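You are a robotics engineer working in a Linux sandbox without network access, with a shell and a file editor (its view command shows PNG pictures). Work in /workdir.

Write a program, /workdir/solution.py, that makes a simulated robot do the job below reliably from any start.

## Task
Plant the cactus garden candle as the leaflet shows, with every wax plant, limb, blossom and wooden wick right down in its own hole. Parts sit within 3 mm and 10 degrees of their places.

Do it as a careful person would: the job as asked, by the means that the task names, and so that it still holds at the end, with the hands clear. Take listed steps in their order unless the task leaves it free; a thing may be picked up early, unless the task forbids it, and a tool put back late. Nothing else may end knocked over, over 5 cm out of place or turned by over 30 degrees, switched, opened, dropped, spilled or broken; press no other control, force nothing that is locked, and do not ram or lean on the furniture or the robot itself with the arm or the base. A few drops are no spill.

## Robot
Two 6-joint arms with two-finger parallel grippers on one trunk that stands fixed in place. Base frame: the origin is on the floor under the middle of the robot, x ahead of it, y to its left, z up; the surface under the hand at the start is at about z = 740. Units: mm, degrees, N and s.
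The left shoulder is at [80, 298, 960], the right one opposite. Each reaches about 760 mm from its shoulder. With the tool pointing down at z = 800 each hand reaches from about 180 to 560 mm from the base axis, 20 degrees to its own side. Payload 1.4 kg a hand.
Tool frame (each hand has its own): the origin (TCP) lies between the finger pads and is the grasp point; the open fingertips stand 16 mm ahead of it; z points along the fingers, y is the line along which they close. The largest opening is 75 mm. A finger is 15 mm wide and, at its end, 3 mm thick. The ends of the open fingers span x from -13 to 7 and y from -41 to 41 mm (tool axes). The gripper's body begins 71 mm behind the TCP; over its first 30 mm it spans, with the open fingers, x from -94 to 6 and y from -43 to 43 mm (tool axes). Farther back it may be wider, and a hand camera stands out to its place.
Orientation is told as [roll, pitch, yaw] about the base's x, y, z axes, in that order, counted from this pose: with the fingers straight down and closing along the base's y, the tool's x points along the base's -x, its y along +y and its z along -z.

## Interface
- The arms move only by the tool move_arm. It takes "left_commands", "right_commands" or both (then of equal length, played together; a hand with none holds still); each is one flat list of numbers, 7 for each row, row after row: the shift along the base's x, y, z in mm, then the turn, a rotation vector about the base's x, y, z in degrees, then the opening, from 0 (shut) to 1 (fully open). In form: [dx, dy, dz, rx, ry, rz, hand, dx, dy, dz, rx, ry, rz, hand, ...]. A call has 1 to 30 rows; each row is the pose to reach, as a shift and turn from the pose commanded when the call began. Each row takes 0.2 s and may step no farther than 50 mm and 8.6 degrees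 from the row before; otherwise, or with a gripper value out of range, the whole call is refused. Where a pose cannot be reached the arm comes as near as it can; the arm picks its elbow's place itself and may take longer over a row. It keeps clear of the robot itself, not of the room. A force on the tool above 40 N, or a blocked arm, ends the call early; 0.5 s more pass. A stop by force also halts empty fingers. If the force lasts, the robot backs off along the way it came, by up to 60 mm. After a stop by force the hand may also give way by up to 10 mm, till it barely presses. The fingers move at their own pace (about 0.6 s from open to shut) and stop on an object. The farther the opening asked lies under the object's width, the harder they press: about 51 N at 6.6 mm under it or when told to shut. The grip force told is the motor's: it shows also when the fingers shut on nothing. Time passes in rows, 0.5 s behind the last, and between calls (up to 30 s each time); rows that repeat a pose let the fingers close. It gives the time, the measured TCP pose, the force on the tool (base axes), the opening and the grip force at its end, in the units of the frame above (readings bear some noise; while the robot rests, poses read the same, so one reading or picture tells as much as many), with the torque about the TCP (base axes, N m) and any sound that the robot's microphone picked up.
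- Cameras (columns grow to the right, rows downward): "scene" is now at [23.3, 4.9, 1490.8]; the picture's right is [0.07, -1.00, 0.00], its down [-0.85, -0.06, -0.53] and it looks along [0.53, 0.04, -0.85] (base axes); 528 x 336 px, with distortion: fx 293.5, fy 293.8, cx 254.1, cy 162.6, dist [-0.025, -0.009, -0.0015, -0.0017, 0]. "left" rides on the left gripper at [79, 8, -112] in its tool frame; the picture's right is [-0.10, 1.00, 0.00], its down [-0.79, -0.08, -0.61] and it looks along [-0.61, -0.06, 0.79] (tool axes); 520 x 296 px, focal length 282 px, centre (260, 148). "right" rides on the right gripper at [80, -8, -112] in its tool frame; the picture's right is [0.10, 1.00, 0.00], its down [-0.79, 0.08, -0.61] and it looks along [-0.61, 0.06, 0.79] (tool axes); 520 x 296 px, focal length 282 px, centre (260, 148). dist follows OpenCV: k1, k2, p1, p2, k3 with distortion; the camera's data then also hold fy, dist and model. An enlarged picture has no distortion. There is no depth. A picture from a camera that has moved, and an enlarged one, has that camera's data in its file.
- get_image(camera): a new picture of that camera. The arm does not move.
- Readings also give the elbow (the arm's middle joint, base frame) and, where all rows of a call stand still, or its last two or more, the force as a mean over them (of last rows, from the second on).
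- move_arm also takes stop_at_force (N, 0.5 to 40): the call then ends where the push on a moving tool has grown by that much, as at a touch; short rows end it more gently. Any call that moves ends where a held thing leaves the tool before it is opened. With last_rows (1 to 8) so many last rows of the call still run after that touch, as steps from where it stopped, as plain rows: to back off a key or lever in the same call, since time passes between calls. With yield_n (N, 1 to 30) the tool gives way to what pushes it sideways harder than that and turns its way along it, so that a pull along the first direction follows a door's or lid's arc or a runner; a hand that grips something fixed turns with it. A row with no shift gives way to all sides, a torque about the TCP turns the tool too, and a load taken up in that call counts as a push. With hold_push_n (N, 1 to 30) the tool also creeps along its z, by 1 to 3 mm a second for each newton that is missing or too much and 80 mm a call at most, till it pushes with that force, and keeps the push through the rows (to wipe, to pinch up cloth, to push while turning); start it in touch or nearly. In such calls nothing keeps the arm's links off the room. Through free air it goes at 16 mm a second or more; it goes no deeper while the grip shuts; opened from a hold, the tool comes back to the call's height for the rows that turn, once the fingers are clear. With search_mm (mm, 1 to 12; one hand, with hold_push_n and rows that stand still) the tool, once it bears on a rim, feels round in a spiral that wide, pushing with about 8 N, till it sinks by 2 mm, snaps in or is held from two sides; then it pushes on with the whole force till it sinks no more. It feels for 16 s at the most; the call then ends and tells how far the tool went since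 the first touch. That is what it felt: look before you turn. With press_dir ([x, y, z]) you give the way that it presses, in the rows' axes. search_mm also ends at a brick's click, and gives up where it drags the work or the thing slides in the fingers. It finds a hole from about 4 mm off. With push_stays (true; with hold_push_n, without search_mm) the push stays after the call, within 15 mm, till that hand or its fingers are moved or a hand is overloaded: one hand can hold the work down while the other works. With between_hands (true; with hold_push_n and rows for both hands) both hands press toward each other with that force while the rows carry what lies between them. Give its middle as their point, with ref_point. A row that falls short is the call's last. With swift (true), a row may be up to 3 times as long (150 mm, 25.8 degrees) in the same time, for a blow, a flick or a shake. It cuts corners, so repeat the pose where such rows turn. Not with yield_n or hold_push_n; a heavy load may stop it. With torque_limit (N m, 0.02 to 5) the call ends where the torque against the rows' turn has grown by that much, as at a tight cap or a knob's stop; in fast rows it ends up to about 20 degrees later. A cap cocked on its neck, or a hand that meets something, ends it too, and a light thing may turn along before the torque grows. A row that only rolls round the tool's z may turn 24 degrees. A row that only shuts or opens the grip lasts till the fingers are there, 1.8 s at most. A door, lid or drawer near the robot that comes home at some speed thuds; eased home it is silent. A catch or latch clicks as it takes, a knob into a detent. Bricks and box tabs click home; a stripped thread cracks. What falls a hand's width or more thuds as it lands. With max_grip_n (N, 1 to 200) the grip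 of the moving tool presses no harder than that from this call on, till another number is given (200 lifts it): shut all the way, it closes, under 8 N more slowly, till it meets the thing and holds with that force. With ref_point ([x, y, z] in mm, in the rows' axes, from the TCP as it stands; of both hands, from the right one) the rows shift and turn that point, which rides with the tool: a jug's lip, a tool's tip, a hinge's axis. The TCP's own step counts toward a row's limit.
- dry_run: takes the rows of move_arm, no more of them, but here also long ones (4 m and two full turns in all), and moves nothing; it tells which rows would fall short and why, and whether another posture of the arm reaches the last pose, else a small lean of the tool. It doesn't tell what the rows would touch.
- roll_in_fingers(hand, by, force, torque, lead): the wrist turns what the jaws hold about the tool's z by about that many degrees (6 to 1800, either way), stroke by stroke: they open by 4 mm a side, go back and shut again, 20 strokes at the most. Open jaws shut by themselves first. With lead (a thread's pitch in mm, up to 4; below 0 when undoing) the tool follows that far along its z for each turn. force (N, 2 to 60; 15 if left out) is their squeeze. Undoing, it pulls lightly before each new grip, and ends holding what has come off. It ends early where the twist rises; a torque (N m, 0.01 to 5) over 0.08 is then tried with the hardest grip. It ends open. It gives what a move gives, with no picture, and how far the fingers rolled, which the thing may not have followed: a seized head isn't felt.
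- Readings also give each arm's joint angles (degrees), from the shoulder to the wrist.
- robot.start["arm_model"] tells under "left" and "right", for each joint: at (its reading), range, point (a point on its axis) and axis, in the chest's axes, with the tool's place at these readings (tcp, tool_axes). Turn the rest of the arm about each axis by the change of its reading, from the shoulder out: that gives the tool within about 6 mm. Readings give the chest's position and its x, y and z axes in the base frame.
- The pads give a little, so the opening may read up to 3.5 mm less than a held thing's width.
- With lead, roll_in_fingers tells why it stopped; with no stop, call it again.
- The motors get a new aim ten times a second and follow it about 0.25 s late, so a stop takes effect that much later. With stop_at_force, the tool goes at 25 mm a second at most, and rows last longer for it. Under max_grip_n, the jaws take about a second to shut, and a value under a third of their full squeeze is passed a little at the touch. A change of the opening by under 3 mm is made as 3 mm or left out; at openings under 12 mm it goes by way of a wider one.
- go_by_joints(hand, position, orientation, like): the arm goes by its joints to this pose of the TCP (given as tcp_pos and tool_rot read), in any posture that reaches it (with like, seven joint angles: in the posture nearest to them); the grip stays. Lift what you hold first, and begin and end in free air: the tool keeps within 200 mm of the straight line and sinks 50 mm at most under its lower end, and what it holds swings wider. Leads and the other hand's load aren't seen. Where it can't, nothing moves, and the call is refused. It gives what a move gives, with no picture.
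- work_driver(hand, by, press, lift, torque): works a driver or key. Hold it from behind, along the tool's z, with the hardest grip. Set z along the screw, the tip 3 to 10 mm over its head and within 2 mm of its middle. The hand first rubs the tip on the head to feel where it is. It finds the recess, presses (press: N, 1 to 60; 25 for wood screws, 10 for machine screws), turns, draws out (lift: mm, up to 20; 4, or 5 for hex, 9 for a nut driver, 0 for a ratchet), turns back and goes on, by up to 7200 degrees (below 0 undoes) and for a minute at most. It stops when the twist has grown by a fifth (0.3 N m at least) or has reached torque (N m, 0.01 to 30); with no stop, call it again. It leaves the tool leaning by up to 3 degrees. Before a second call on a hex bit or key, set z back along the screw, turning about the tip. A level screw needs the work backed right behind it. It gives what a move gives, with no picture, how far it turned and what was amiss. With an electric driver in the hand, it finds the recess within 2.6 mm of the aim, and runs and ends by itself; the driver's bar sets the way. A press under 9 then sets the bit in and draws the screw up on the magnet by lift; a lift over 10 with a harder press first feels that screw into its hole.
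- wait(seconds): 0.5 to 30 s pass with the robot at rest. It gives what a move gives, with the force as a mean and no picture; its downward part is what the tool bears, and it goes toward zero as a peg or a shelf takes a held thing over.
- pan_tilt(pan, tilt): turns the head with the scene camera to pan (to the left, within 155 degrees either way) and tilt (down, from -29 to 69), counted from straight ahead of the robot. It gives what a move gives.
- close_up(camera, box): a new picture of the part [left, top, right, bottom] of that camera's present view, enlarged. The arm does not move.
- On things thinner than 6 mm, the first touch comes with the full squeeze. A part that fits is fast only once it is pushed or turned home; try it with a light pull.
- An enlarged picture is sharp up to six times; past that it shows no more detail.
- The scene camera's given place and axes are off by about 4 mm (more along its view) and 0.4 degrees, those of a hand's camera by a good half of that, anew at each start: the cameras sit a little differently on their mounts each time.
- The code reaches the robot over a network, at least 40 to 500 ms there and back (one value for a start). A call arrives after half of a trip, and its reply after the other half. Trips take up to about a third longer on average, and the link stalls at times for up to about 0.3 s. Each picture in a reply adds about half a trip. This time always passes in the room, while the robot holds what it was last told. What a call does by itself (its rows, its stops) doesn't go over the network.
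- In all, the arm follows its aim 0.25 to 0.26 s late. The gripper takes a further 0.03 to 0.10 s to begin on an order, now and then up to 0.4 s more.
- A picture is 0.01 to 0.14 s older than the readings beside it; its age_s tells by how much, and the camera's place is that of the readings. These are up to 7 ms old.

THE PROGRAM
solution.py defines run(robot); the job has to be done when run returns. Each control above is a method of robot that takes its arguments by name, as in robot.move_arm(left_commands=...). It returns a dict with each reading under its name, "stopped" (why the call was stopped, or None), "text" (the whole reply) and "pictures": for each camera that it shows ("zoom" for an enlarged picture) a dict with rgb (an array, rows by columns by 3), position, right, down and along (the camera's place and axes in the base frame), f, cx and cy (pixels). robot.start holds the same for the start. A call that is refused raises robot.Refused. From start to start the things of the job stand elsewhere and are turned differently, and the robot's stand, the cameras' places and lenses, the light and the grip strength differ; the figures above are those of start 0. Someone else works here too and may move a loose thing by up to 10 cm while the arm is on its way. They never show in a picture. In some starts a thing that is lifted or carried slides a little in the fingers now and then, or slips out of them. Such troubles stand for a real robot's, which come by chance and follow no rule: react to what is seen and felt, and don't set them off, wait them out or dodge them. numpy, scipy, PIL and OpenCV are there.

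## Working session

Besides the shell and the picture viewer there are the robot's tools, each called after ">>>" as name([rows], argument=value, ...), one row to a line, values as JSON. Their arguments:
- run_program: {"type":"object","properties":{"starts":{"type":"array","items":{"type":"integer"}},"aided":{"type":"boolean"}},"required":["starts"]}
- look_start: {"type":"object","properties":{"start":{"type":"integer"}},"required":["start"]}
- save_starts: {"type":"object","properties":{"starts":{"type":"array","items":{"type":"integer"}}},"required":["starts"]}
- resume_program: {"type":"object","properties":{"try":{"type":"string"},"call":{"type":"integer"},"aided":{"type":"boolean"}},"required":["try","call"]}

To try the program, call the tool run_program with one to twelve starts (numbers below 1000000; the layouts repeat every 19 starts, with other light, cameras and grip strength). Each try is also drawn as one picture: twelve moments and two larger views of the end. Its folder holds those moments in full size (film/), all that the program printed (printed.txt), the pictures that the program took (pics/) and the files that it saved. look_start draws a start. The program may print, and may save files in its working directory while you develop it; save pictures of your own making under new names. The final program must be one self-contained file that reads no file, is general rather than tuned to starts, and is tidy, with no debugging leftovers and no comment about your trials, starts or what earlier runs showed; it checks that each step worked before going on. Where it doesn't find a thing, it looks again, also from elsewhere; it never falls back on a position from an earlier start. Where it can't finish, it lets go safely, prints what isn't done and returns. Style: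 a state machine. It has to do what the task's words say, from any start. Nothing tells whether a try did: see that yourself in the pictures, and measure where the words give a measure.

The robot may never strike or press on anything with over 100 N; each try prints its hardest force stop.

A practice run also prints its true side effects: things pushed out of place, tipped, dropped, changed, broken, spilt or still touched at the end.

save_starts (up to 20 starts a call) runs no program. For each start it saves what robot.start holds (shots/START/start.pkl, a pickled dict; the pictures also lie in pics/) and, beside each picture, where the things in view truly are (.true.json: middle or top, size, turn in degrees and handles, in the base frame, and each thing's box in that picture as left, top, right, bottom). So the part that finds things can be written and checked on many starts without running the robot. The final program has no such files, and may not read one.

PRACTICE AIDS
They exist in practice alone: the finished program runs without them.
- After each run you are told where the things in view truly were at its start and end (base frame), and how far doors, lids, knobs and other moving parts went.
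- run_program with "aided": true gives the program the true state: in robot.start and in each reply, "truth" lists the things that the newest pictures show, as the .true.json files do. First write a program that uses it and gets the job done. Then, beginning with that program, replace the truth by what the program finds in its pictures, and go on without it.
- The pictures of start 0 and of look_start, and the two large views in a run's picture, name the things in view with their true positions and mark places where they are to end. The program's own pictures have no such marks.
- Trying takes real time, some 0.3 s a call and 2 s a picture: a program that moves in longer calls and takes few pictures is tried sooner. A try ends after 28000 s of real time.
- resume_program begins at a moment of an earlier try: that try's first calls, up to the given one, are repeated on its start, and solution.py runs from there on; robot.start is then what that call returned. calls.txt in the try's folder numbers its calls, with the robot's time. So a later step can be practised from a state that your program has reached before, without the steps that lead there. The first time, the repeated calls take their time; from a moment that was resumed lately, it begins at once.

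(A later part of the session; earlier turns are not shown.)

```bash
cd /workdir && cat src/30_view.py && cat src/dev4.py && ls runs/054_start110 | head -20 && ls runs/054_start110/pics | wc -l
```

```text
# ----------------------------------------------------------------- pictures
# Each colour runs from its chroma in plain light to that in light thrown back by wood and wax.
COLOURS = {"blue": (-0.35 + 0.32j, -0.17 + 0.1j), "purple": (0.38 + 0.62j, 0.6 + 0.45j),
           "pink": (0.72 + 0.4j, 0.95 + 0.3j), "red": (1.0 + 0.03j, 1.4 - 0.1j), "brown": (0.55 - 0.46j, 0.75 - 0.62j),
           "orange": (0.62 - 1.0j, 0.95 - 1.3j), "yellow": (0.16 - 1.1j, 0.4 - 1.7j),
           "lime": (-0.13 - 0.82j, 0.03 - 1.15j), "green": (-0.72 - 0.58j, -0.3 - 0.75j),
           "teal": (-0.72 - 0.05j, -0.45 - 0.25j), "plain": (0j, 0.33 - 0.47j)}
BOARD_CHROMA = 0.08 - 0.11j


def off_colour(chroma, colour):
    a, b = COLOURS[colour]
    along = (chroma - a) / (b - a)
    return abs(b - a) * np.abs(along - np.clip(along.real, 0, 1))


def alike(a, b):
    """Whether two colours may be taken for each other."""
    return a == b or {a, b} in ({"green", "lime"}, {"green", "teal"}, {"lime", "yellow"}, {"pink", "red"},
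                                {"pink", "purple"}, {"orange", "brown"}, {"teal", "blue"})


def colour_cast(views):
    """The cast of a camera, from how it shows the board."""
    X = np.array([(x, y, BOARD) for x in range(-200, -70, 10) for y in range(-390, 400, 10)])
    chroma = np.concatenate([view.chroma[tuple(view.project(X[view.shows(X, 2)]).astype(int).T[::-1])] + view.cast
                             for view in views]) - BOARD_CHROMA
    chroma = chroma[np.abs(chroma) < 0.16]
    return complex(np.median(chroma.real), np.median(chroma.imag)) if len(chroma) > 50 else 0j


def given_pose(picture):
    u, _, vt = np.linalg.svd(np.array([picture["right"], picture["down"], picture["along"]]).T)
    return frame(u @ vt, picture["position"])


class View:
    """A picture with the place of its camera."""

    def __init__(self, picture, pose, cast=0j):
        self.rgb, self.f, self.cast = np.asarray(picture["rgb"]), picture["f"], cast
        self.centre = np.array([picture["cx"], picture["cy"]], float)
        self.size = np.array(self.rgb.shape[1::-1])
        self.given, self.pose, self.slack = given_pose(picture), pose, 1.0
        self.hand, self.robot = None, []

    @cached_property
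    def chroma(self):
        """Colour apart from brightness: red over green as the real part, blue over green as the imaginary one."""
        logs = np.log(cv2.GaussianBlur(self.rgb.astype(np.float32), (0, 0), 0.8) + 4)
        return (logs[..., 0] - logs[..., 1] + 1j * (logs[..., 2] - logs[..., 1]) - self.cast).astype(np.complex64)

    @cached_property
    def nearest(self):
        """How far each pixel's chroma lies from the nearest colour of a part."""
        return np.min([off_colour(self.chroma, colour) for colour in COLOURS if colour != "plain"], axis=0)

    @cached_property
    def plain(self):
        return off_colour(self.chroma, "plain")

    @property
    def eye(self):
        return self.pose[:3, 3]

    def project(self, X, pose=None):
        Y = apply(inverse(self.pose if pose is None else pose), X)
        return self.centre + self.f * Y[..., :2] / np.maximum(Y[..., 2:], 1)

    def rays(self, uv):
        d = (np.asarray(uv, float) - self.centre) / self.f
        return unit(np.concatenate([d, np.ones_like(d[..., :1])], -1)) @ self.pose[:3, :3].T

    def ground(self, uv, z):
        d = self.rays(uv)
        return self.eye + d * (z - self.eye[2]) / d[..., 2:]

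    def scale(self, X):
        """Pixels to the millimetre at these places."""
        return self.f / np.maximum((X - self.eye) @ self.pose[:3, 2], 1)

    def mend(self, miss, slack):
        """Takes in that things appear some millimetres from where they were expected in the picture."""
        way = -self.pose[:3, :2] @ miss
        self.pose, self.slack = shifted(self.pose, way), max(slack, 0.3)
        if self.hand and self.hand.wide and apart(self.hand.wide.given, self.given)[0] < 1:
            self.hand.mend(way, self.slack)
        self.robot = [(solid, shifted(pose, way)) for solid, pose in self.robot]

    def shows(self, X, border=0):
        uv = self.project(X)
        return ((uv > border) & (uv < self.size - border)).all(-1) & (self.scale(X) < self.f / 30)


def dark_spots(rgb, size):
    """Column, row and area of the dark spots up to that size on even ground."""
    grey = cv2.GaussianBlur(rgb[..., :2].mean(2).astype(np.float32), (0, 0), 0.6)
    ground = cv2.morphologyEx(grey, cv2.MORPH_CLOSE, np.ones((size, size)))
    dark = 1 - grey / (ground + 1)
    labels, _ = ndimage.label((dark > 0.22) & (ground > 50))
    spots = []
    for label, (rows, cols) in enumerate(ndimage.find_objects(labels), 1):
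        window = np.s_[max(rows.start - 3, 0):rows.stop + 3, max(cols.start - 3, 0):cols.stop + 3]
        spot = (labels[window] == label).astype(np.uint8)
        extent = (rows.stop - rows.start, cols.stop - cols.start)
        if spot.shape != (extent[0] + 6, extent[1] + 6) or max(extent) > 2.5 * size or spot.sum() < 4:
            continue
        near = cv2.dilate(spot, np.ones((3, 3))) > 0
        ring = grey[window][(cv2.dilate(spot, np.ones((5, 5))) > 0) & ~near]
        peak = dark[window][near].max()
        if peak > 0.3 and ring.min() > 0.72 * np.median(ring):
            weight = np.clip(dark[window] / peak - 0.3, 0, 0.4) * near / 0.4
            row, col = ndimage.center_of_mass(weight)
            spots.append((cols.start - 2.5 + col, rows.start - 2.5 + row, weight.sum()))
    return np.array(spots).reshape(-1, 3)


def dark_mouths(view, holes, sizes):
    """Middles and areas in pixels of the dark parts of chamfered holes, and the sine of the view's slope."""
    sight = unit(holes - view.eye)
    sine = np.maximum(-sight[:, 2], 0.05)
    away = unit(sight * [1, 1, 0])
    hidden = CHAMFER * np.maximum(np.sqrt(1 - sine ** 2) / sine - 1, 0)
    share = np.maximum(1 - hidden * (np.abs(away[:, :2]) / sizes).max(1), 0.01)
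    area = sizes.prod(1) * np.where(sizes[:, 0] == sizes[:, 1], np.pi / 4, 1) * share * sine
    slant = sight @ view.pose[:3, 2]
    return holes + away * hidden[:, None] / 2 - [0, 0, CHAMFER], area * view.scale(holes) ** 2 / np.maximum(slant, 0.3), sine


def lay_holes(holes, pairs, points, stretch):
    """Lays a pattern of holes on some points, by some pairs of its holes; gives how many lie well, and its frame."""
    spots, holes = points @ [1, 1j, 0], holes @ [1, 1j, 0]
    tree, best = cKDTree(points[:, :2]), (0, np.eye(4))
    for a, b in pairs:
        factors = (spots[:, None] - spots) / (holes[a] - holes[b])
        for i, j in np.argwhere(np.abs(np.abs(factors) - 1) < stretch):
            laid = (np.append(holes, 0) - holes[a]) * factors[i, j] + spots[i]
            misses = tree.query(np.c_[laid.real, laid.imag][:-1])[0]
            score = np.maximum(1 - (misses / 4) ** 2, 0).sum()
            if score > best[0]:
                best = score, frame(axis_turn(2, np.angle(factors[i, j], deg=True)), [laid[-1].real, laid[-1].imag, 0])
    return best


class Calibration:
    """Learns a camera's errors from the holes of the trough and the stands.

    model(reading, x) gives the camera's frames for rows x of errors. These have
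    a lasting part of about `spread`, and a part of about `play` that differs
    from picture to picture.
    """

    def __init__(self, model, spread, play):
        self.model, self.spread, self.play = model, np.array(spread, float), np.array(play, float)
        self.errors, self.doubt = np.zeros(len(spread)), np.diag(self.spread ** 2)
        self.sightings = []

    def linearise(self, reading, view, X):
        steps = np.vstack([np.zeros(len(self.errors)), 0.01 * np.eye(len(self.errors))])
        uv = view.project(X, self.model(reading, self.errors + steps))
        return uv[0], np.moveaxis(uv[1:] - uv[0], 0, -1) / 0.01

    def match(self, reading, view, free):
        """Pairs the free holes with dark spots, by the largest set of pairs that agree."""
        X, areas, sine = dark_mouths(view, MARKS, MARK_SIZES)
        seen = free & view.shows(X, -25) & (sine > 0.22) & (areas > 3)
        if not seen.any():
            return X[:0], X[:0, :2]
        X, areas = X[seen], areas[seen]
        spots = dark_spots(view.rgb, int(np.clip(9 * view.scale(X).max(), 11, 61)) | 1)
        uv, J = self.linearise(reading, view, X)
        fits = (spots[:, 2] > 0.5 * areas[:, None]) & (spots[:, 2] < 1.5 * areas[:, None] + 12)
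        noise = (0.4 + 0.5 * np.sqrt(self.doubt[0, 0])) ** 2 * np.eye(2)

        def misfits(x, doubt):
            S = np.linalg.inv(J @ doubt @ J.transpose(0, 2, 1) + noise)
            miss = spots[:, :2] - (uv + J @ x)[:, None]
            return miss, S, np.where(fits, np.einsum("nmi,nij,nmj->nm", miss, S, miss), np.inf)

        def grow(i, j):
            x, doubt, pairs, cost = 0 * self.errors, self.doubt + np.diag(self.play ** 2), {}, 0
            while True:
                miss, S, misfit = misfits(x, doubt)
                if pairs:
                    misfit[list(pairs)] = misfit[:, list(pairs.values())] = np.inf
                    i, j = np.unravel_index(misfit.argmin(), misfit.shape)
                if misfit[i, j] > 14:
                    return len(pairs) - cost / 20, pairs
                gain = doubt @ J[i].T @ S[i]
                x, doubt, cost = x + gain @ miss[i, j], doubt - gain @ J[i] @ doubt, cost + misfit[i, j]
                pairs[i] = j

        first = misfits(0 * self.errors, self.doubt + np.diag(self.play ** 2))[2]
        seeds = sorted(map(tuple, np.argwhere(first < 14)), key=lambda pair: first[pair])
        best, tried = (0, {}), set()
        for seed in seeds[:40]:
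            if seed not in tried:
                grown = grow(*seed)
                tried |= set(grown[1].items())
                best = max(best, grown, key=lambda found: found[0])
        return X[list(best[1])], spots[list(best[1].values()), :2]

    def weigh(self, reading, view, X, seen):
        """Slopes and misses of one picture, and the weights that allow for its play."""
        uv, J = self.linearise(reading, view, X)
        J, miss = J.reshape(-1, len(self.errors)), (seen - uv).ravel()
        noise = np.repeat(0.15 ** 2 + (0.08 * view.scale(X)) ** 2, 2)
        play = J * self.play ** 2 @ J.T
        left = noise * np.linalg.solve(play + J @ self.doubt @ J.T + np.diag(noise), miss)
        return J, miss, np.linalg.inv(play + np.diag(noise + left ** 2))

    def learn(self, reading, view, free):
        """Takes in a picture; gives the errors at that picture and the number of holes found."""
        X, seen = self.match(reading, view, free)
        if len(X) < (2 if len(self.sightings) > 4 else 7):
            return self.errors, 0
        if len(X) > 3:
            self.sightings = self.sightings[:12] + self.sightings[12:][-24:] + [(reading, view, X, seen)]
            for _ in range(4 if len(self.sightings) < 8 else 1):
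                H, g = np.diag(self.spread ** -2.0), -self.errors / self.spread ** 2
                for J, miss, W in [self.weigh(*sighting) for sighting in self.sightings]:
                    H, g = H + J.T @ W @ J, g + J.T @ W @ miss
                self.doubt = np.linalg.inv(H)
                self.errors = self.errors + self.doubt @ g
        J, miss, W = self.weigh(reading, view, X, seen)
        return self.errors + self.play ** 2 * (J.T @ W @ miss), len(X)


# ---- dev harness: logging of states, fits and creeps; checkpoints for resume
import copy
_identify=Room.identify
def identify(self,colour,X,radius,*a):
    before=set(self.missing()); ok=_identify(self,colour,X,radius,*a); new=before-set(self.missing())
    note('   identify',colour,X.round(),[(str(p),p.pose[:3,3].round(1),p.pose[:3,2].round(2),round(p.merit,2)) for p in new]); return ok
Room.identify=identify
TRACE=open('trace.txt','w'); CALLS=[0]; FITS=[]; T0=time.time()
def note(*a):
    print(*a,file=TRACE,flush=True)
_call=Link.call
def call(self,name,**k):
    CALLS[0]+=1; r=_call(self,name,**k)
    if 'truth' in r: self.truth=r['truth']
    if name=='move_arm' and 'out of reach' in r['text']: note('   !!',[l for l in r['text'].split('\n') if 'out of reach' in l])
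    if name=='move_arm' and (r['stopped'] or 'sound' in r['text'] or 'thud' in r['text'] or 'click' in r['text']): note('   !!',r['stopped'],[l for l in r['text'].split('\n') if 'sound' in l or 'thud' in l or 'click' in l])
    return r
Link.call=call
def rel(A,B):
    D=inverse(A)@B; return '%s %s'%(D[:3,3].round(1),np.degrees(rotvec(D[:3,:3])).round(1))
_fit_part=fit_part; LAST=[None]
def fit_part(*a,**k):
    LAST.append(_fit_part(*a,**k)); del LAST[:-2]; return LAST[-1]
_refit=Room.refit
def refit(self,part,views,*a,**k):
    before=part.pose; packed=[pack(v) for v in views]; others=[(p.kind,p.colour,p.pose) for p in self.parts]; sl=[v.slack for v in views]
    for d in packed: d['hand']=d['hand'].name if d['hand'] else None
    del LAST[:]; ok=_refit(self,part,views,*a,**k); far=len(LAST)>1 and LAST[1].merit>LAST[0].merit+0.04; f=LAST[int(far)] if LAST else None
    if not views: note('   refit NO VIEWS'); return ok
    D=f.pose@inverse(before)
    note('   refit#%d %s %s agree %.2f clash %.2f spill %.2f moved'%(len(FITS),part,str(ok)+' FAR'*int(far),f.agree,f.clash,f.spill),(f.pose[:3,3]-before[:3,3]).round(1),np.degrees(rotvec(D[:3,:3])).round(1),
         ' '.join('%s(%.1f)%s'%(v.hand.name[0] if v.hand else 's',s,m.round(1)) for v,s,m in zip(views,sl,f.shifts)))
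    FITS.append(1); os.makedirs('fits',exist_ok=True)
    for d in packed: d['rgb']=cv2.imencode('.png',d['rgb'])[1]
    pickle.dump(dict(views=packed,part=self.parts.index(part),before=before,after=f.pose,shifts=f.shifts,parts=others,args=a,kw=k,leaflet=self.leaflet[0][1],ok=ok),open('fits/%03d.pkl'%(len(FITS)-1),'wb'))
    return ok
Room.refit=refit
def wrap(cls,name):
    f=getattr(cls,name)
    def g(self,*a,**k):
        r=f(self,*a,**k); note('   ',self.name[0],name,r.round(1) if r is not None else a[0],'gap',self.read('finger_gap') if name=='grip' else '','F',self.read('wrist_force')); return r
    setattr(cls,name,g)
wrap(Hand,'creep')
_press=Hand.press
def press(self,T,at,force,sway=0):
    _press(self,T,at,force,sway); note('    press',force,sway,'part at',(self.part.pose[:3,3]-at).round(1) if self.part else '','F',self.read('wrist_force'))
Hand.press=press
_anchor=Hand.anchor
def anchor(self):
    d=apart(forward(self.name,self.aim),self.link.tools[self.name])[0]; _anchor(self); note('    anchor',self.name,'%.1f'%d)
Hand.anchor=anchor
KLOG=[]
_send=Hand.send
def send(self,rows,**k):
    _send(self,rows,**k); KLOG.append((self.name,self.aim,self.joints(),self.read('wrist_force'),self.read('torque'))); pickle.dump(KLOG,open('k.pkl','wb'))
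Hand.send=send
_grip=Hand.grip
def grip(self,o,**k):
    _grip(self,o,**k)
    if o==0: note('    closed',self.name,self.read('finger_gap'),self.read('gripper_force'))
Hand.grip=grip
def light(v):
    w=View.__new__(View); w.f,w.centre,w.pose,w.given,w.size,w.cast,w.slack=v.f,v.centre,v.pose,v.given,v.size,v.cast,v.slack; return w.__dict__
def heavy(d):
    w=View.__new__(View); w.__dict__.update(d); return w
def calstate(c): return dict(errors=c.errors,doubt=c.doubt,sightings=[(r,light(v),X,s) for r,v,X,s in c.sightings])
def setcal(c,d): c.errors,c.doubt,c.sightings=d['errors'],d['doubt'],[(r,heavy(v),X,s) for r,v,X,s in d['sightings']]
def checkpoint(job,name):
    r=job.room; idx=lambda p: None if p is None else r.parts.index(p)
    S=state(r); S.update(calls=CALLS[0],name=name,free=r.link.free,readings={k:v for k,v in r.link.readings.items() if k not in('pictures','truth')},tools=r.link.tools,
        headcal=calstate(r.head.calibration),wide=light(r.head.wide),goals=[(idx(g.part),g.failures) for g in job.goals],goal=job.goals.index(job.goal) if job.goal else None,part=idx(job.part),
        flags={k:getattr(job,k) for k in('ready','inspected','plans','misses')},doubt=[p.doubtful for p in r.parts],grasp=job.grasp,way=job.way and dict(job.way.__dict__,hand=job.way.hand and job.way.hand.name),
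        more={h.name:dict(cal=calstate(h.calibration),part=idx(h.part),**{k:getattr(h,k) for k in('opening','hold','width','cast','lag','side','play')}) for h in r.hands})
    os.makedirs('cp',exist_ok=True); pickle.dump(S,open('cp/%d.pkl'%CALLS[0],'wb'))
def restore(robot,path):
    S=pickle.load(open(path,'rb')); robot_start=robot.start
    class Shim:
        Refused=robot.Refused; start=pickle.load(open(glob.glob('/workdir/shots/*/start.pkl')[0],'rb'))
    job=Job(Shim()); r=job.room; r.link.robot=robot; r.link.readings=S['readings']; r.link.tools=S['tools']; r.link.base=S['base']; r.link.free=S['free']; r.wary=False
    r.leaflet=[(LEAFLET[0],S['leaflet'])]; setcal(r.head.calibration,S['headcal']); r.head.wide=heavy(S['wide']); CALLS[0]=S['calls']
    P=lambda k: None if k is None else r.parts[k]
    for p,(T,m) in zip(r.parts,S['parts']): p.pose,p.merit=T,m
    for h in r.hands:
        d=S['hands'][h.name]; h.mount,h.given_mount,h.aim=d['mount'],d['given'],d['aim']; m=dict(S['more'][h.name]); setcal(h.calibration,m.pop('cal')); h.part=P(m.pop('part')); h.__dict__.update(m)
    for g,(k,f) in zip(job.goals,S['goals']): g.part,g.failures=P(k),f
    job.goal=None if S['goal'] is None else job.goals[S['goal']]; job.part=P(S['part']); job.grasp=S.get('grasp',S['way'] and S['way']['grasp'])
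    if S['way']: job.way=Way(**dict(S['way'],hand=next((h for h in r.hands if h.name==S['way']['hand']),None)))
    job.ready=True; job.__dict__.update(S.get('flags',{}))
    r.sockets=[(g.name,g.poses()[0][0]) for g in job.goals if g.carrier and g.ready()]
    for p,d in zip(r.parts,S.get('doubt',[])): p.doubtful=d
    return job,S['name']
def lean(T): return np.degrees(np.arccos(-T[2,2]))
def drive(job,name,stop=lambda job,name:False):
    state=getattr(job,name); t0=time.process_time()
    while state and not stop(job,state.__name__):
        name=state.__name__
        if name in('choose','line_up','hand_over','take_stock','inspect','set_down'): checkpoint(job,name)
        w=job.way; extra=''
        if name=='pick': extra='%s %s cost %.1f lean %.0f w %.0f at %s tilt %.0f'%(job.part,w.hand.name,w.cost,lean(job.part.pose@w.grasp),w.width,job.part.pose[:3,3].round(0),np.degrees(np.arccos(job.part.pose[2,2].clip(-1,1))))
        if name=='line_up': extra='cost %.1f lean %.0f to %s'%(w.cost,lean(w.target@w.grasp),w.target[:3,3].round(0))
        if name=='hand_over': extra='cost %.1f w %.0f'%(w.cost,w.next_width)
        note('%s @%d t%.0f cpu%.0f'%(name,CALLS[0],job.room.link.readings['t'],time.process_time()-t0),extra)
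        try: state=state()
        except Exception as trouble:
            if not isinstance(trouble,(Trouble,job.room.link.robot.Refused)):
                import traceback; note(traceback.format_exc()); print('BUG',traceback.format_exc()[-400:]); job.troubles+=3
            note('   TROUBLE',trouble); print(job.part,name,str(trouble)[:90],'@',CALLS[0]); state=job.recover; job.troubles+=1 if job.ready else 15
    print('planted',sum(g.part is not None for g in job.goals),'missing',[g.name for g in job.goals if not g.part],'real %.0f cpu %.0f mem %d'%(time.time()-T0,time.process_time()-t0,__import__('resource').getrusage(0).ru_maxrss/1000))
_print=print
def print(*a,**k):
    if 'file' in k or not str(a[0]).endswith(': planted'): _print(*a,**k)
def run(robot):
    path=open('/workdir/tmp/resume.txt').read().strip() if robot.start['t']>1 else None
    job,name=restore(robot,path) if path else (Job(robot),'get_ready')
    drive(job,name,STOP)
_lay=lay_holes
def lay_holes(*a):
    r=_lay(*a); note('   holes %.1f shift %.1f'%(r[0],np.linalg.norm(apply(r[1],ROUND_STANDS)-ROUND_STANDS,axis=1).max())); return r
_withdraw=Hand.withdraw
def withdraw(self,terrain):
    z=self.tool()[2,3]; ok=_withdraw(self,terrain); note('    withdraw',ok,'%.0f'%(self.tool()[2,3]-z)); return ok
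Hand.withdraw=withdraw
calls.txt
cp
film
film.png
fits
k.pkl
pics
printed.txt
solution.py
trace.txt
3430
```

```bash
cd /workdir && sed -n 1,140p src/35_fit.py; cat tmp/lib.py; cat tmp/f.py
```

```text
# ------------------------------------------------- finding a part's outline
SWELL = 0.4


def disc(radius):
    offsets = np.arange(-int(radius), int(radius) + 1)
    return (np.hypot(offsets, offsets[:, None]) <= radius + 0.3).astype(np.uint8)


def morph(mask, operation, radius):
    return cv2.morphologyEx(mask.astype(np.uint8), operation, disc(radius)) > 0


def filled(mask, area):
    """A mask without its holes of up to so many pixels."""
    _, labels, stats, _ = cv2.connectedComponentsWithStats((~mask).astype(np.uint8), connectivity=4)
    return mask | (stats[:, cv2.CC_STAT_AREA] <= area)[labels]


def detail(view, scale):
    """The strength of fine edges."""
    grey = np.log(view.rgb.mean(2).astype(np.float32) + 12)
    sigma = max(0.15 * scale, 0.7)
    fine = np.abs(cv2.GaussianBlur(grey, (0, 0), sigma) - cv2.GaussianBlur(grey, (0, 0), 2.2 * sigma))
    return cv2.GaussianBlur(fine, (0, 0), 1.5 * sigma)


def segment(view, colour, scale, leeway):
    """The pixels of a colour, and those that are of no part's colour. White stands out by its creases alone."""
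    if colour == "white":
        fine = detail(view, scale)
        pale = (np.abs(view.chroma - BOARD_CHROMA) < 0.2) & (view.rgb.max(2) > 0.3 * np.percentile(view.rgb, 80))
        creases = pale & (fine > 2.4 * np.percentile(fine, 30) + 0.003)
        leaves = filled(morph(creases, cv2.MORPH_CLOSE, 0.5 * scale), 25 * scale ** 2)
        inside = morph(morph(leaves, cv2.MORPH_OPEN, 2 * scale + 2.5), cv2.MORPH_ERODE, max(0.55 * scale, 2))
    else:
        off = off_colour(view.chroma, colour)
        pure, faded = ((off < share * view.plain) & (off <= view.nearest + leeway) for share in (1, 2))
        pure &= off < 0.5
        faded &= (view.chroma.real < -0.1) & (distance_to(pure) < 4 * scale) & (colour in ("green", "teal"))
        inside = filled(pure | faded, 20 * scale ** 2)
    if colour == "brown":
        inside = morph(morph(inside, cv2.MORPH_OPEN, 1), cv2.MORPH_DILATE, 1 + scale / 6)
    return inside, ~inside & (view.plain < view.nearest + leeway) & (view.rgb.max(2) > 28)


def silhouette(view, body, grow=0.0):
    """The pixels that a body covers if it is grown by some millimetres."""
    mask = np.zeros(view.size[::-1], np.uint8)
    for solid, pose in body:
        X = apply(pose, solid.corners)
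        depth = (X - view.eye) @ view.pose[:3, 2]
        if depth.max() > 20:
            ahead, behind = depth > 15, depth <= 15
            share = (depth[ahead, None] - 15) / (depth[ahead, None] - depth[behind])
            cuts = X[ahead, None] + share[..., None] * (X[behind] - X[ahead, None])
            uv = view.project(np.vstack([X[ahead], cuts.reshape(-1, 3)])) - 0.5
            hull = cv2.convexHull((16 * uv.clip(-20000, 20000)).astype(np.int32))
            cv2.fillConvexPoly(mask, hull, 1, shift=4)
            if grow:
                cv2.polylines(mask, [hull], True, 1, int(min(2 * grow * view.f / max(depth.mean(), 100), 200)) + 1, shift=4)
    return mask > 0


def sample(image, uv):
    return cv2.remap(image, uv[None].astype(np.float32) - 0.5, None, cv2.INTER_LINEAR, borderMode=cv2.BORDER_REPLICATE)[0]


def distance_to(mask):
    return np.minimum(cv2.distanceTransform((~mask).astype(np.uint8), cv2.DIST_L2, 5), 1000)


def bridged(mask, radius):
    """A mask with those of its notches filled that a disc does not get into."""
    return distance_to(distance_to(mask) > radius) > radius


def slopes_of(image, blur):
    image = cv2.GaussianBlur(image.astype(np.float32), (0, 0), blur)
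    return (cv2.Sobel(image, -1, 1, 0) + 1j * cv2.Sobel(image, -1, 0, 1)) / 8


def slide(view, solid, poses, covered, least, dark=False, reach=6):
    """Slides the bare outline of a small solid, in each of some poses, over the edges in a picture.

    It gives the pose, moved across the view, in which the outline lies best, or None if that is in doubt.
    """
    middle = solid.corners.mean(0)
    scale = view.scale(apply(poses[0], middle))
    blur, pad = max(0.2 * scale, 0.8), int(reach * scale)
    field = scale * slopes_of(np.log(view.rgb + 12.0), blur)
    field, power, grain = (-field.mean(2), 1, 0.06) if dark else ((field ** 2).mean(2), 2, 0.01)
    field = np.pad(field / (np.abs(field) + grain) * ~silhouette(view, view.robot, 1), pad)
    shifts, scores = np.mgrid[-pad:pad + 1, -pad:pad + 1].reshape(2, -1).T[:, ::-1], []
    pixels = np.concatenate([view.project(apply(pose, middle)) + shifts for pose in poses])
    for pose in poses:
        normals = slopes_of(silhouette(view, [(solid, pose)]), blur)
        rim = np.abs(normals) > 0.8 * np.abs(normals).max()
        bare = np.argwhere(rim & ~covered(pose))
        windows = (field[row:row + 2 * pad + 1, col:col + 2 * pad + 1] * np.exp(-1j * power * np.angle(normals[row, col]))
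                   for row, col in bare)
        score = sum(windows, np.zeros((2 * pad + 1,) * 2)).real.ravel() / max(len(bare), 0.6 * rim.sum(), 1)
        scores.append(score - 0.108 * (shifts ** 2).sum(1) / pad ** 2 - 0.003 * min(apart(pose, poses[0])[1], 24))
    scores = np.concatenate(scores)
    rival = scores[np.linalg.norm(pixels - pixels[scores.argmax()], axis=1) > 2.5 * scale].max()
    k, best = divmod(scores.argmax(), len(shifts))
    return shifted(poses[k], view.pose[:3, :2] @ shifts[best] / scale) if scores.max() > max(rival + 0.08, least) else None


def find_hole(view, size, seat, body):
    """The shift in the picture, in mm, from where a hole beside a body was expected to where it is, or None."""
    sine = unit(view.eye - seat[:3, 3])[2]
    a, b = np.array(size) / 2 + np.interp(sine, (0.35, 0.6), (CHAMFER, 0.2))
    mouth = turned((-0.3, a), (-0.1, a)) if a == b else block((-b, b), (-a, a), (-0.3, -0.1))
    found = slide(view, mouth, [seat], lambda _: silhouette(view, body), 0.65, dark=True) if sine > 0.15 else None
    return None if found is None else (found - seat)[:3, 3] @ view.pose[:3, :2]


def swung(pose, about, turns):
    """A pose turned about a point by each of some rotation vectors in degrees."""
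    return [frame(R, about - R @ about) @ pose for R in map(rotation, np.radians(turns))]


def find_peg(view, kind, pose):
    """The pixel of the middle of a part's peg, which may have swung about the part's middle, or None."""
    (peg, *rest), middle = SOLIDS[kind], apply(pose, MIDDLES[kind])
    way = unit(view.eye - middle)
    if not rest or abs(way @ pose[:3, 2]) > 0.45 or hidden(apply(pose, [PEG_MIDDLE]), view.eye)[0]:
        return None
    poses = swung(pose, middle, np.outer((0, -12, 12, -24, 24) if SIZES[kind] < 70 else (0,), way))
    robot = silhouette(view, view.robot, 0.5)
    found = slide(view, peg, poses, lambda pose: robot | silhouette(view, [(solid, pose) for solid in rest], 0.5), 0.27)
    return None if found is None else view.project(apply(found, PEG_MIDDLE))


def find_sole(view, X, pose):
    """The pose of a rosette near X whose smooth underside faces the eye, or None. Without a pose it lies on its head."""
    if pose is None:
import pickle,time,sys,glob,re
sys.path.insert(0,'/workdir')
for f in sorted(glob.glob('/workdir/src/[0-9]*.py')): exec(compile(open(f).read(),f,'exec'))
from mont import mont,scatter
np.set_printoptions(precision=2,suppress=True,linewidth=190)
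def asview(d):
    v=View.__new__(View); v.cast=0j; v.__dict__.update(d); return v
def loadlog(run):
    L=pickle.load(open(f'/workdir/runs/{run}/log.pkl','rb'))
    for l in L:
        if isinstance(l,dict) and l.get('v'): l['v']=asview(l['v'])
    return L
def rectify(v,F,xr,yr,s=8,grid=5):
    """picture of the plane z=0 of frame F; x right, y up"""
    xs=np.arange(xr[0],xr[1],1/s); ys=np.arange(yr[1],yr[0],-1/s)
    X=np.stack([*np.meshgrid(xs,ys),np.zeros((len(ys),len(xs)))],-1)
    uv=v.project(apply(F,X.reshape(-1,3))).reshape(len(ys),len(xs),2).astype(np.float32)-0.5
    im=cv2.remap(np.ascontiguousarray(v.rgb[...,::-1]),uv,None,cv2.INTER_CUBIC)
    im=(255*(im/255.)**0.7).astype(np.uint8); o=im.copy()
    for x in range(int(np.ceil(xr[0]/grid))*grid,int(xr[1]),grid):
        c=int((x-xr[0])*s); cv2.line(o,(c,0),(c,len(ys)),(255,0,0),1); cv2.putText(im,str(x),(c+1,10),0,0.35,(0,0,200),1); cv2.putText(o,str(x),(c+1,10),0,0.35,(0,0,200),1)
    for y in range(int(np.ceil(yr[0]/grid))*grid,int(yr[1]),grid):
        r=int((yr[1]-y)*s); cv2.line(o,(0,r),(len(xs),r),(255,0,0),1); cv2.putText(im,str(y),(0,r-1),0,0.35,(0,0,200),1); cv2.putText(o,str(y),(0,r-1),0,0.35,(0,0,200),1)
    return cv2.addWeighted(im,0.7,o,0.3,0)
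def draw(v,bodies,col=(0,255,255),im=None,gamma=0.7):
    if im is None: im=np.ascontiguousarray((255*(v.rgb[...,::-1]/255.)**gamma).astype(np.uint8))
    for s,T in bodies:
        uv=v.project(apply(T,s.corners))-0.5
        cv2.polylines(im,[cv2.convexHull((np.clip(uv,-3000,3000)*16).astype(np.int32))],True,col,1,cv2.LINE_AA,4)
    return im
KIND={'large barrel cactus':('large barrel','green'),'small barrel cactus':('small barrel','teal'),'tall cactus trunk':('trunk','green'),'large cactus pad':('large pad','lime'),'small cactus pad':('small pad','lime'),'wooden wick':('wick','brown'),'cactus arm':('arm','green'),
 'purple rosette':('leafy rosette','purple'),'white rosette':('pale rosette','white'),'green rosette':('plump rosette','green'),'blue rosette':('plump rosette','blue'),'red rosette':('rose','red'),'pink blossom':('blossom','pink'),'yellow blossom':('blossom','yellow'),'orange blossom':('blossom','orange')}
def tint(v,sight,im):
    im=im.copy(); 
    for m,c in ((sight.inside,(255,0,255)),):
        e=m&~morph(m,cv2.MORPH_ERODE,1); im[e]=c
    u=~sight.inside&~sight.outside; im[u]=(im[u]*0.6+np.array([100,0,0])).astype(np.uint8)
    return im
ROBOT_SOLIDS=[s for h in SIDE for s in LINKS+[b for b,_ in gripper(h,np.eye(4),0)]]
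_load=loadlog
def loadlog(run):
    L=_load(run)
    for l in L:
        if isinstance(l,dict) and l.get('v') and hasattr(l['v'],'robot_poses'): l['v'].robot=list(zip(ROBOT_SOLIDS,l['v'].robot_poses))
    return L
def crop(im,v,X,r,n=300):
    c=v.project(X); s=v.scale(X); k=n/2/(r*s)
    im=cv2.warpAffine(im,np.array([[k,0,n/2-k*c[0]],[0,k,n/2-k*c[1]]]),(n,n),flags=cv2.INTER_LINEAR)
    return np.ascontiguousarray(im[::-1,::-1]) if v.size[0]==520 else im
def fakeroom(L):
    r=Room.__new__(Room); r.parts=[Part(*e) for e in KIT]; r.hands=[]; r.leaflet=[(LEAFLET[0],L[0]['leaflet'])]; r.wary=False; r.terrains={}
    r.link=type('L',(),{})(); r.link.base=L[0]['base']; return r
def groups(L):
    G={}
    for l in L:
        if l['tag']=='part': G.setdefault(tuple(l['X']),[]).append(l)
    return list(G.values())

class FakeRobot:
    class Refused(Exception): pass
    def __init__(s):
        s.start=pickle.load(open(glob.glob('/workdir/shots/*/start.pkl')[0],'rb'))
    def dry_run(s,**k): return dict(text='ok')
def stateroom(run,name='state.pkl'):
    S=pickle.load(open(f'/workdir/runs/{run}/{name}','rb')); r=Room(FakeRobot()); r.wary=False
    r.link.base=S['base']; r.leaflet=[(LEAFLET[0],S['leaflet'])]
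    for p,(T,m) in zip(r.parts,S['parts']): p.pose,p.merit=T,m
    for h in r.hands:
        d=S['hands'][h.name]; h.calibration.errors=d['e']; h.calibration.doubt=d['doubt']; h.mount=d['mount']; h.given_mount=d['given']; put(h,PARKING[h.name])
    return r
def put(h,q):
    h.aim=np.array(q,float); h.link.tools[h.name]=forward(h.name,h.aim)
    if h.part: h.part.pose=h.tool()@h.hold
exec(open('tmp/lib.py').read())
def loadfit(run,k):
    F=pickle.load(open(f'runs/{run}/fits/{k:03d}.pkl','rb')); V=[]
    for d in F['views']:
        d=dict(d); d['rgb']=cv2.imdecode(d['rgb'],1); v=asview(d); v.robot=list(zip(ROBOT_SOLIDS,v.robot_poses)); V.append(v)
    r=Room.__new__(Room); r.parts=[Part(*e) for e in KIT]; r.hands=[]; r.leaflet=[(LEAFLET[0],F['leaflet'])]
    for p,e in zip(r.parts,F['parts']): p.pose=e[2]
    return F,V,r,r.parts[F['part']]
def show(run,k,n=300,extra=None,rad=None):
    F,V,r,p=loadfit(run,k); ims=[]
    for v,s in zip(V,F['shifts']):
        X=apply(F['after'],MIDDLES[p.kind]); sight=r.sight(v,p,p.middle())
        im=draw(v,[]); im=tint(v,sight,im) if TINT else im
        v.pose=shifted(v.pose,-v.pose[:3,:2]@s)
        im=draw(v,[(s_,F['after']) for s_ in SOLIDS[p.kind]],(0,255,255),im)
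        im=crop(im,v,X,rad or SIZES[p.kind]/2+6,n); cv2.putText(im,'%d %s'%(k,str(v.hand)[0]),(3,14),0,0.5,(0,0,255),1); ims.append(im)
    return ims
TINT=True
if __name__=='__main__':
    ims=[]
    for a in sys.argv[2:]:
        if a=='-': TINT=False
        else: ims+=show(sys.argv[1],int(a))
    c=min(len(ims),4); ims+=[np.zeros_like(ims[0])]*(-len(ims)%c)
    cv2.imwrite('tmp/o.png',np.vstack([np.hstack(ims[i:i+c]) for i in range(0,len(ims),c)]))
```

```bash
cd /workdir && cat src/dev3.py | head -60; grep -n "identify orange\|orange" runs/054_start110/trace.txt | head -40; tail -5 runs/054_start110/calls.txt; ls runs/054_start110/pics | tail -5; ls runs/054_start110/cp | sort -n | tr '\n' ' '
```

```text
import pickle, os, time
np.set_printoptions(precision=2,suppress=True,linewidth=190)
START=int(os.getcwd().split('start')[-1]) if 'start' in os.getcwd() else -1
CENTRES=[(563,80),(613,-70),(513,80),(613,-20),(513,-70),(563,80),(613,80),(513,30),(563,-20),(513,-20),(613,-20),(613,-20),(513,-120),(563,-20),(613,-20),(563,-120),(563,30),(513,-70),(563,-20)]
C0=np.array([*CENTRES[START%19],0.])
LOG=[]
def pack(v):
    d={k:x for k,x in v.__dict__.items() if k not in('chroma','robot','nearest','plain')}
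    if hasattr(v,'robot'): d['robot_poses']=np.array([p for s,p in v.robot])
    return d
def keep(tag,v,**k): LOG.append(dict(tag=tag,v=pack(v) if v is not None else None,**k)); return v
def save(): pickle.dump(LOG,open('log.pkl','wb'))
def tool(p,az=0,lean=0,roll=0): return frame(tool_turn(az,lean,roll),p)
def setup(robot):
    room=Room(robot); t=time.process_time()
    for h in room.hands: h.travel([PARKING[h.name]])
    room.find_board()
    for h in room.hands:
        m=h.mount.copy(); room.calibrate(h); room.go(h,PARKING[h.name])
        pass
    return room
KIND={'large barrel cactus':('large barrel','green'),'small barrel cactus':('small barrel','teal'),'tall cactus trunk':('trunk','green'),'large cactus pad':('large pad','lime'),'small cactus pad':('small pad','lime'),'wooden wick':('wick','brown'),'cactus arm':('arm','green'),
 'purple rosette':('leafy rosette','purple'),'white rosette':('pale rosette','white'),'green rosette':('plump rosette','green'),'blue rosette':('plump rosette','blue'),'red rosette':('rose','red'),'pink blossom':('blossom','pink'),'yellow blossom':('blossom','yellow'),'orange blossom':('blossom','orange')}
import glob
def start_truth():
    truth=pickle.load(open(glob.glob(f'/workdir/runs/00[89]_start{START%19}/log.pkl')[0],'rb'))[-1]['truth']
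    return [t for t in truth if t['name']!='wooden wick']+[dict(name='wooden wick',centre=C0+(-150,y,769),size=[12,2,34],tilt=0,yaw=-90,foot_top_z=[752,786]) for y in (-275,-350)]
def box_centre(p):
    c=np.vstack([s.corners for s in SOLIDS[p.kind]]); return apply(p.pose,(c.min(0)+c.max(0))/2)
def compare(room,truth,loud=False):
    for t in truth:
        if t['name'] not in KIND: continue
        P=[p for p in room.parts if (p.kind,p.colour)==KIND[t['name']] and p.pose is not None]
        X=np.array(t['centre'])-C0
        if not P: print('MISSING',t['name'],X); continue
        p=min(P,key=lambda p:np.linalg.norm(box_centre(p)-X)); d=box_centre(p)-X; tilt=np.degrees(np.arccos(np.clip(p.pose[2,2],-1,1)))
        if loud or np.abs(d).max()>2 or abs(tilt-t['tilt'])>5 or p.merit<0.55: print(t['name'],X,'d',d,'tilt',t['tilt'],'%.0f merit %.2f'%(tilt,p.merit))
def state(room):
    return dict(leaflet=room.leaflet[0][1],base=room.link.base,head=(room.head.calibration.errors,room.head.wide.given),parts=[(p.pose,p.merit) for p in room.parts],
        hands={h.name:dict(e=h.calibration.errors,doubt=h.calibration.doubt,mount=h.mount,given=h.given_mount,aim=h.aim) for h in room.hands})
REFUSED=[]
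def accepts(self,rows):
    R=rows[::-(len(rows) // 30 + 1)][:30][::-1]
    try: text=self.link.call("dry_run", **self.commands(R))['text']
    except self.link.robot.Refused as e: text='fall short REFUSED '+str(e)
    if 'fall short' in text:
        REFUSED.append((self.name,self.aim,np.array(R),text)); pickle.dump(REFUSED,open('refused.pkl','wb'))
    return 'fall short' not in text
Hand.accepts=accepts
33:   identify orange [ -15. -267.  761.] [('orange blossom', array([ -14.7, -267. ,  757. ]), array([-0.,  0.,  1.]), np.float64(0.87))]
90:   identify orange [ -15. -267.  761.] [('orange blossom', array([ -14.6, -266.8,  757. ]), array([-0.,  0.,  1.]), np.float64(0.71))]
125:   identify orange [ -14. -267.  761.] [('orange blossom', array([ -14.6, -267. ,  757. ]), array([-0.,  0.,  1.]), np.float64(0.72))]
176:   identify orange [ -15. -267.  761.] [('orange blossom', array([ -14.6, -266.9,  757. ]), array([-0.,  0.,  1.]), np.float64(0.71))]
202:   identify orange [ -15. -267.  761.] [('orange blossom', array([ -14.6, -266.9,  757. ]), array([-0.,  0.,  1.]), np.float64(0.71))]
229:   identify orange [ -15. -267.  761.] [('orange blossom', array([ -14.6, -266.9,  757. ]), array([-0.,  0.,  1.]), np.float64(0.72))]
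276:   identify orange [ -14. -268.  761.] [('orange blossom', array([ -14.5, -266.9,  757. ]), array([-0.,  0.,  1.]), np.float64(0.72))]
306:   identify orange [ -14. -267.  761.] [('orange blossom', array([ -14.6, -266.8,  757. ]), array([-0.,  0.,  1.]), np.float64(0.71))]
333:   identify orange [ -15. -268.  761.] [('orange blossom', array([ -14.6, -266.8,  757. ]), array([-0.,  0.,  1.]), np.float64(0.72))]
358:   identify orange [ -15. -267.  761.] [('orange blossom', array([ -14.7, -266.7,  757. ]), array([-0.,  0.,  1.]), np.float64(0.71))]
386:   identify orange [ -15. -267.  761.] [('orange blossom', array([ -14.6, -267. ,  757. ]), array([-0.,  0.,  1.]), np.float64(0.72))]
413:   identify orange [ -15. -267.  761.] [('orange blossom', array([ -14.6, -266.9,  757. ]), array([-0.,  0.,  1.]), np.float64(0.72))]
442:   identify orange [ -15. -267.  761.] [('orange blossom', array([ -14.6, -266.9,  757. ]), array([-0.,  0.,  1.]), np.float64(0.72))]
515:   identify orange [ -15. -267.  761.] [('orange blossom', array([ -14.6, -266.8,  757. ]), array([-0.,  0.,  1.]), np.float64(0.71))]
545:   identify orange [ -15. -268.  761.] [('orange blossom', array([ -14.7, -267. ,  757. ]), array([-0.,  0.,  1.]), np.float64(0.71))]
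571:   identify orange [ -15. -267.  761.] [('orange blossom', array([ -14.6, -267. ,  757. ]), array([-0.,  0.,  1.]), np.float64(0.71))]
599:   identify orange [ -14. -267.  761.] [('orange blossom', array([ -14.6, -266.8,  757. ]), array([-0., -0.,  1.]), np.float64(0.72))]
633:   identify orange [ -14. -267.  761.] [('orange blossom', array([ -14.5, -266.9,  757. ]), array([-0.,  0.,  1.]), np.float64(0.72))]
663:   identify orange [ -15. -267.  761.] [('orange blossom', array([ -14.5, -266.9,  757. ]), array([-0.,  0.,  1.]), np.float64(0.72))]
694:   identify orange [ -14. -267.  761.] [('orange blossom', array([ -14.6, -266.9,  757. ]), array([-0.,  0.,  1.]), np.float64(0.72))]
696:pick @2854 t3381 cpu285 orange blossom right cost 1.7 lean 15 w 22 at [ -15. -267.  757.] tilt 0
698:   refit#132 orange blossom True agree 0.56 clash 0.00 spill 0.00 moved [ 0.3 -0.   0.1] [-0.2  0.1  0.1] l(0.6)[0.2 0. ] r(0.4)[0.1 0.1] s(1.0)[0.2 0.2]
704:   refit#133 orange blossom True agree 0.20 clash 0.00 spill 0.00 moved [1.2 0.6 1. ] [-0.  -1.1  0. ] r(0.4)[0.2 0.2] s(1.0)[-0.   0.1]
710:   refit#136 orange blossom True agree 0.22 clash 0.00 spill 0.00 moved [-1.1 -1.3  2.1] [-0.5  0.5 -0. ] l(0.3)[0.1 0. ] r(0.3)[ 0.1 -0.1] l(0.3)[-0.1  0.2]
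718:   refit#137 orange blossom True FAR agree 0.17 clash 0.00 spill 0.00 moved [ 0.   0.4 -1.5] [-1.1  0.3  0.1] l(0.4)[-0. -0.] r(1.0)[ 0.  -0.1] s(1.0)[-0.2 -0.2]
720:   refit#138 orange blossom True agree 0.52 clash 0.02 spill 0.00 moved [ 0.1 -0.2 -0.3] [0.7 0.6 0.5] l(0.4)[0.1 0. ] r(1.0)[-1.1 -0.7] s(1.0)[ 1.  -0.2]
3562 4080.8 s dry_run
3563 4083.8 s move_arm
3564 4083.9 s get_image
3565 4084.0 s dry_run
3566 4087.4 s move_arm
996_zoom.png
997_right.json
997_right.png
998_zoom.json
998_zoom.png
89.pkl 418.pkl 432.pkl 471.pkl 491.pkl 517.pkl 586.pkl 600.pkl 622.pkl 655.pkl 726.pkl 746.pkl 770.pkl 793.pkl 824.pkl 896.pkl 911.pkl 940.pkl 1011.pkl 1027.pkl 1057.pkl 1128.pkl 1141.pkl 1171.pkl 1199.pkl 1270.pkl 1285.pkl 1320.pkl 1391.pkl 1407.pkl 1445.pkl 1515.pkl 1534.pkl 1557.pkl 1626.pkl 1643.pkl 1677.pkl 1747.pkl 1764.pkl 1793.pkl 1864.pkl 1881.pkl 1913.pkl 1981.pkl 1994.pkl 2030.pkl 2052.pkl 2075.pkl 2146.pkl 2161.pkl 2192.pkl 2265.pkl 2280.pkl 2315.pkl 2388.pkl 2403.pkl 2429.pkl 2501.pkl 2519.pkl 2550.pkl 2619.pkl 2632.pkl 2667.pkl 2739.pkl 2754.pkl 2785.pkl 2854.pkl 2869.pkl 2904.pkl 3010.pkl 3108.pkl 3213.pkl 3316.pkl 3416.pkl 3464.pkl 3566.pkl 
```

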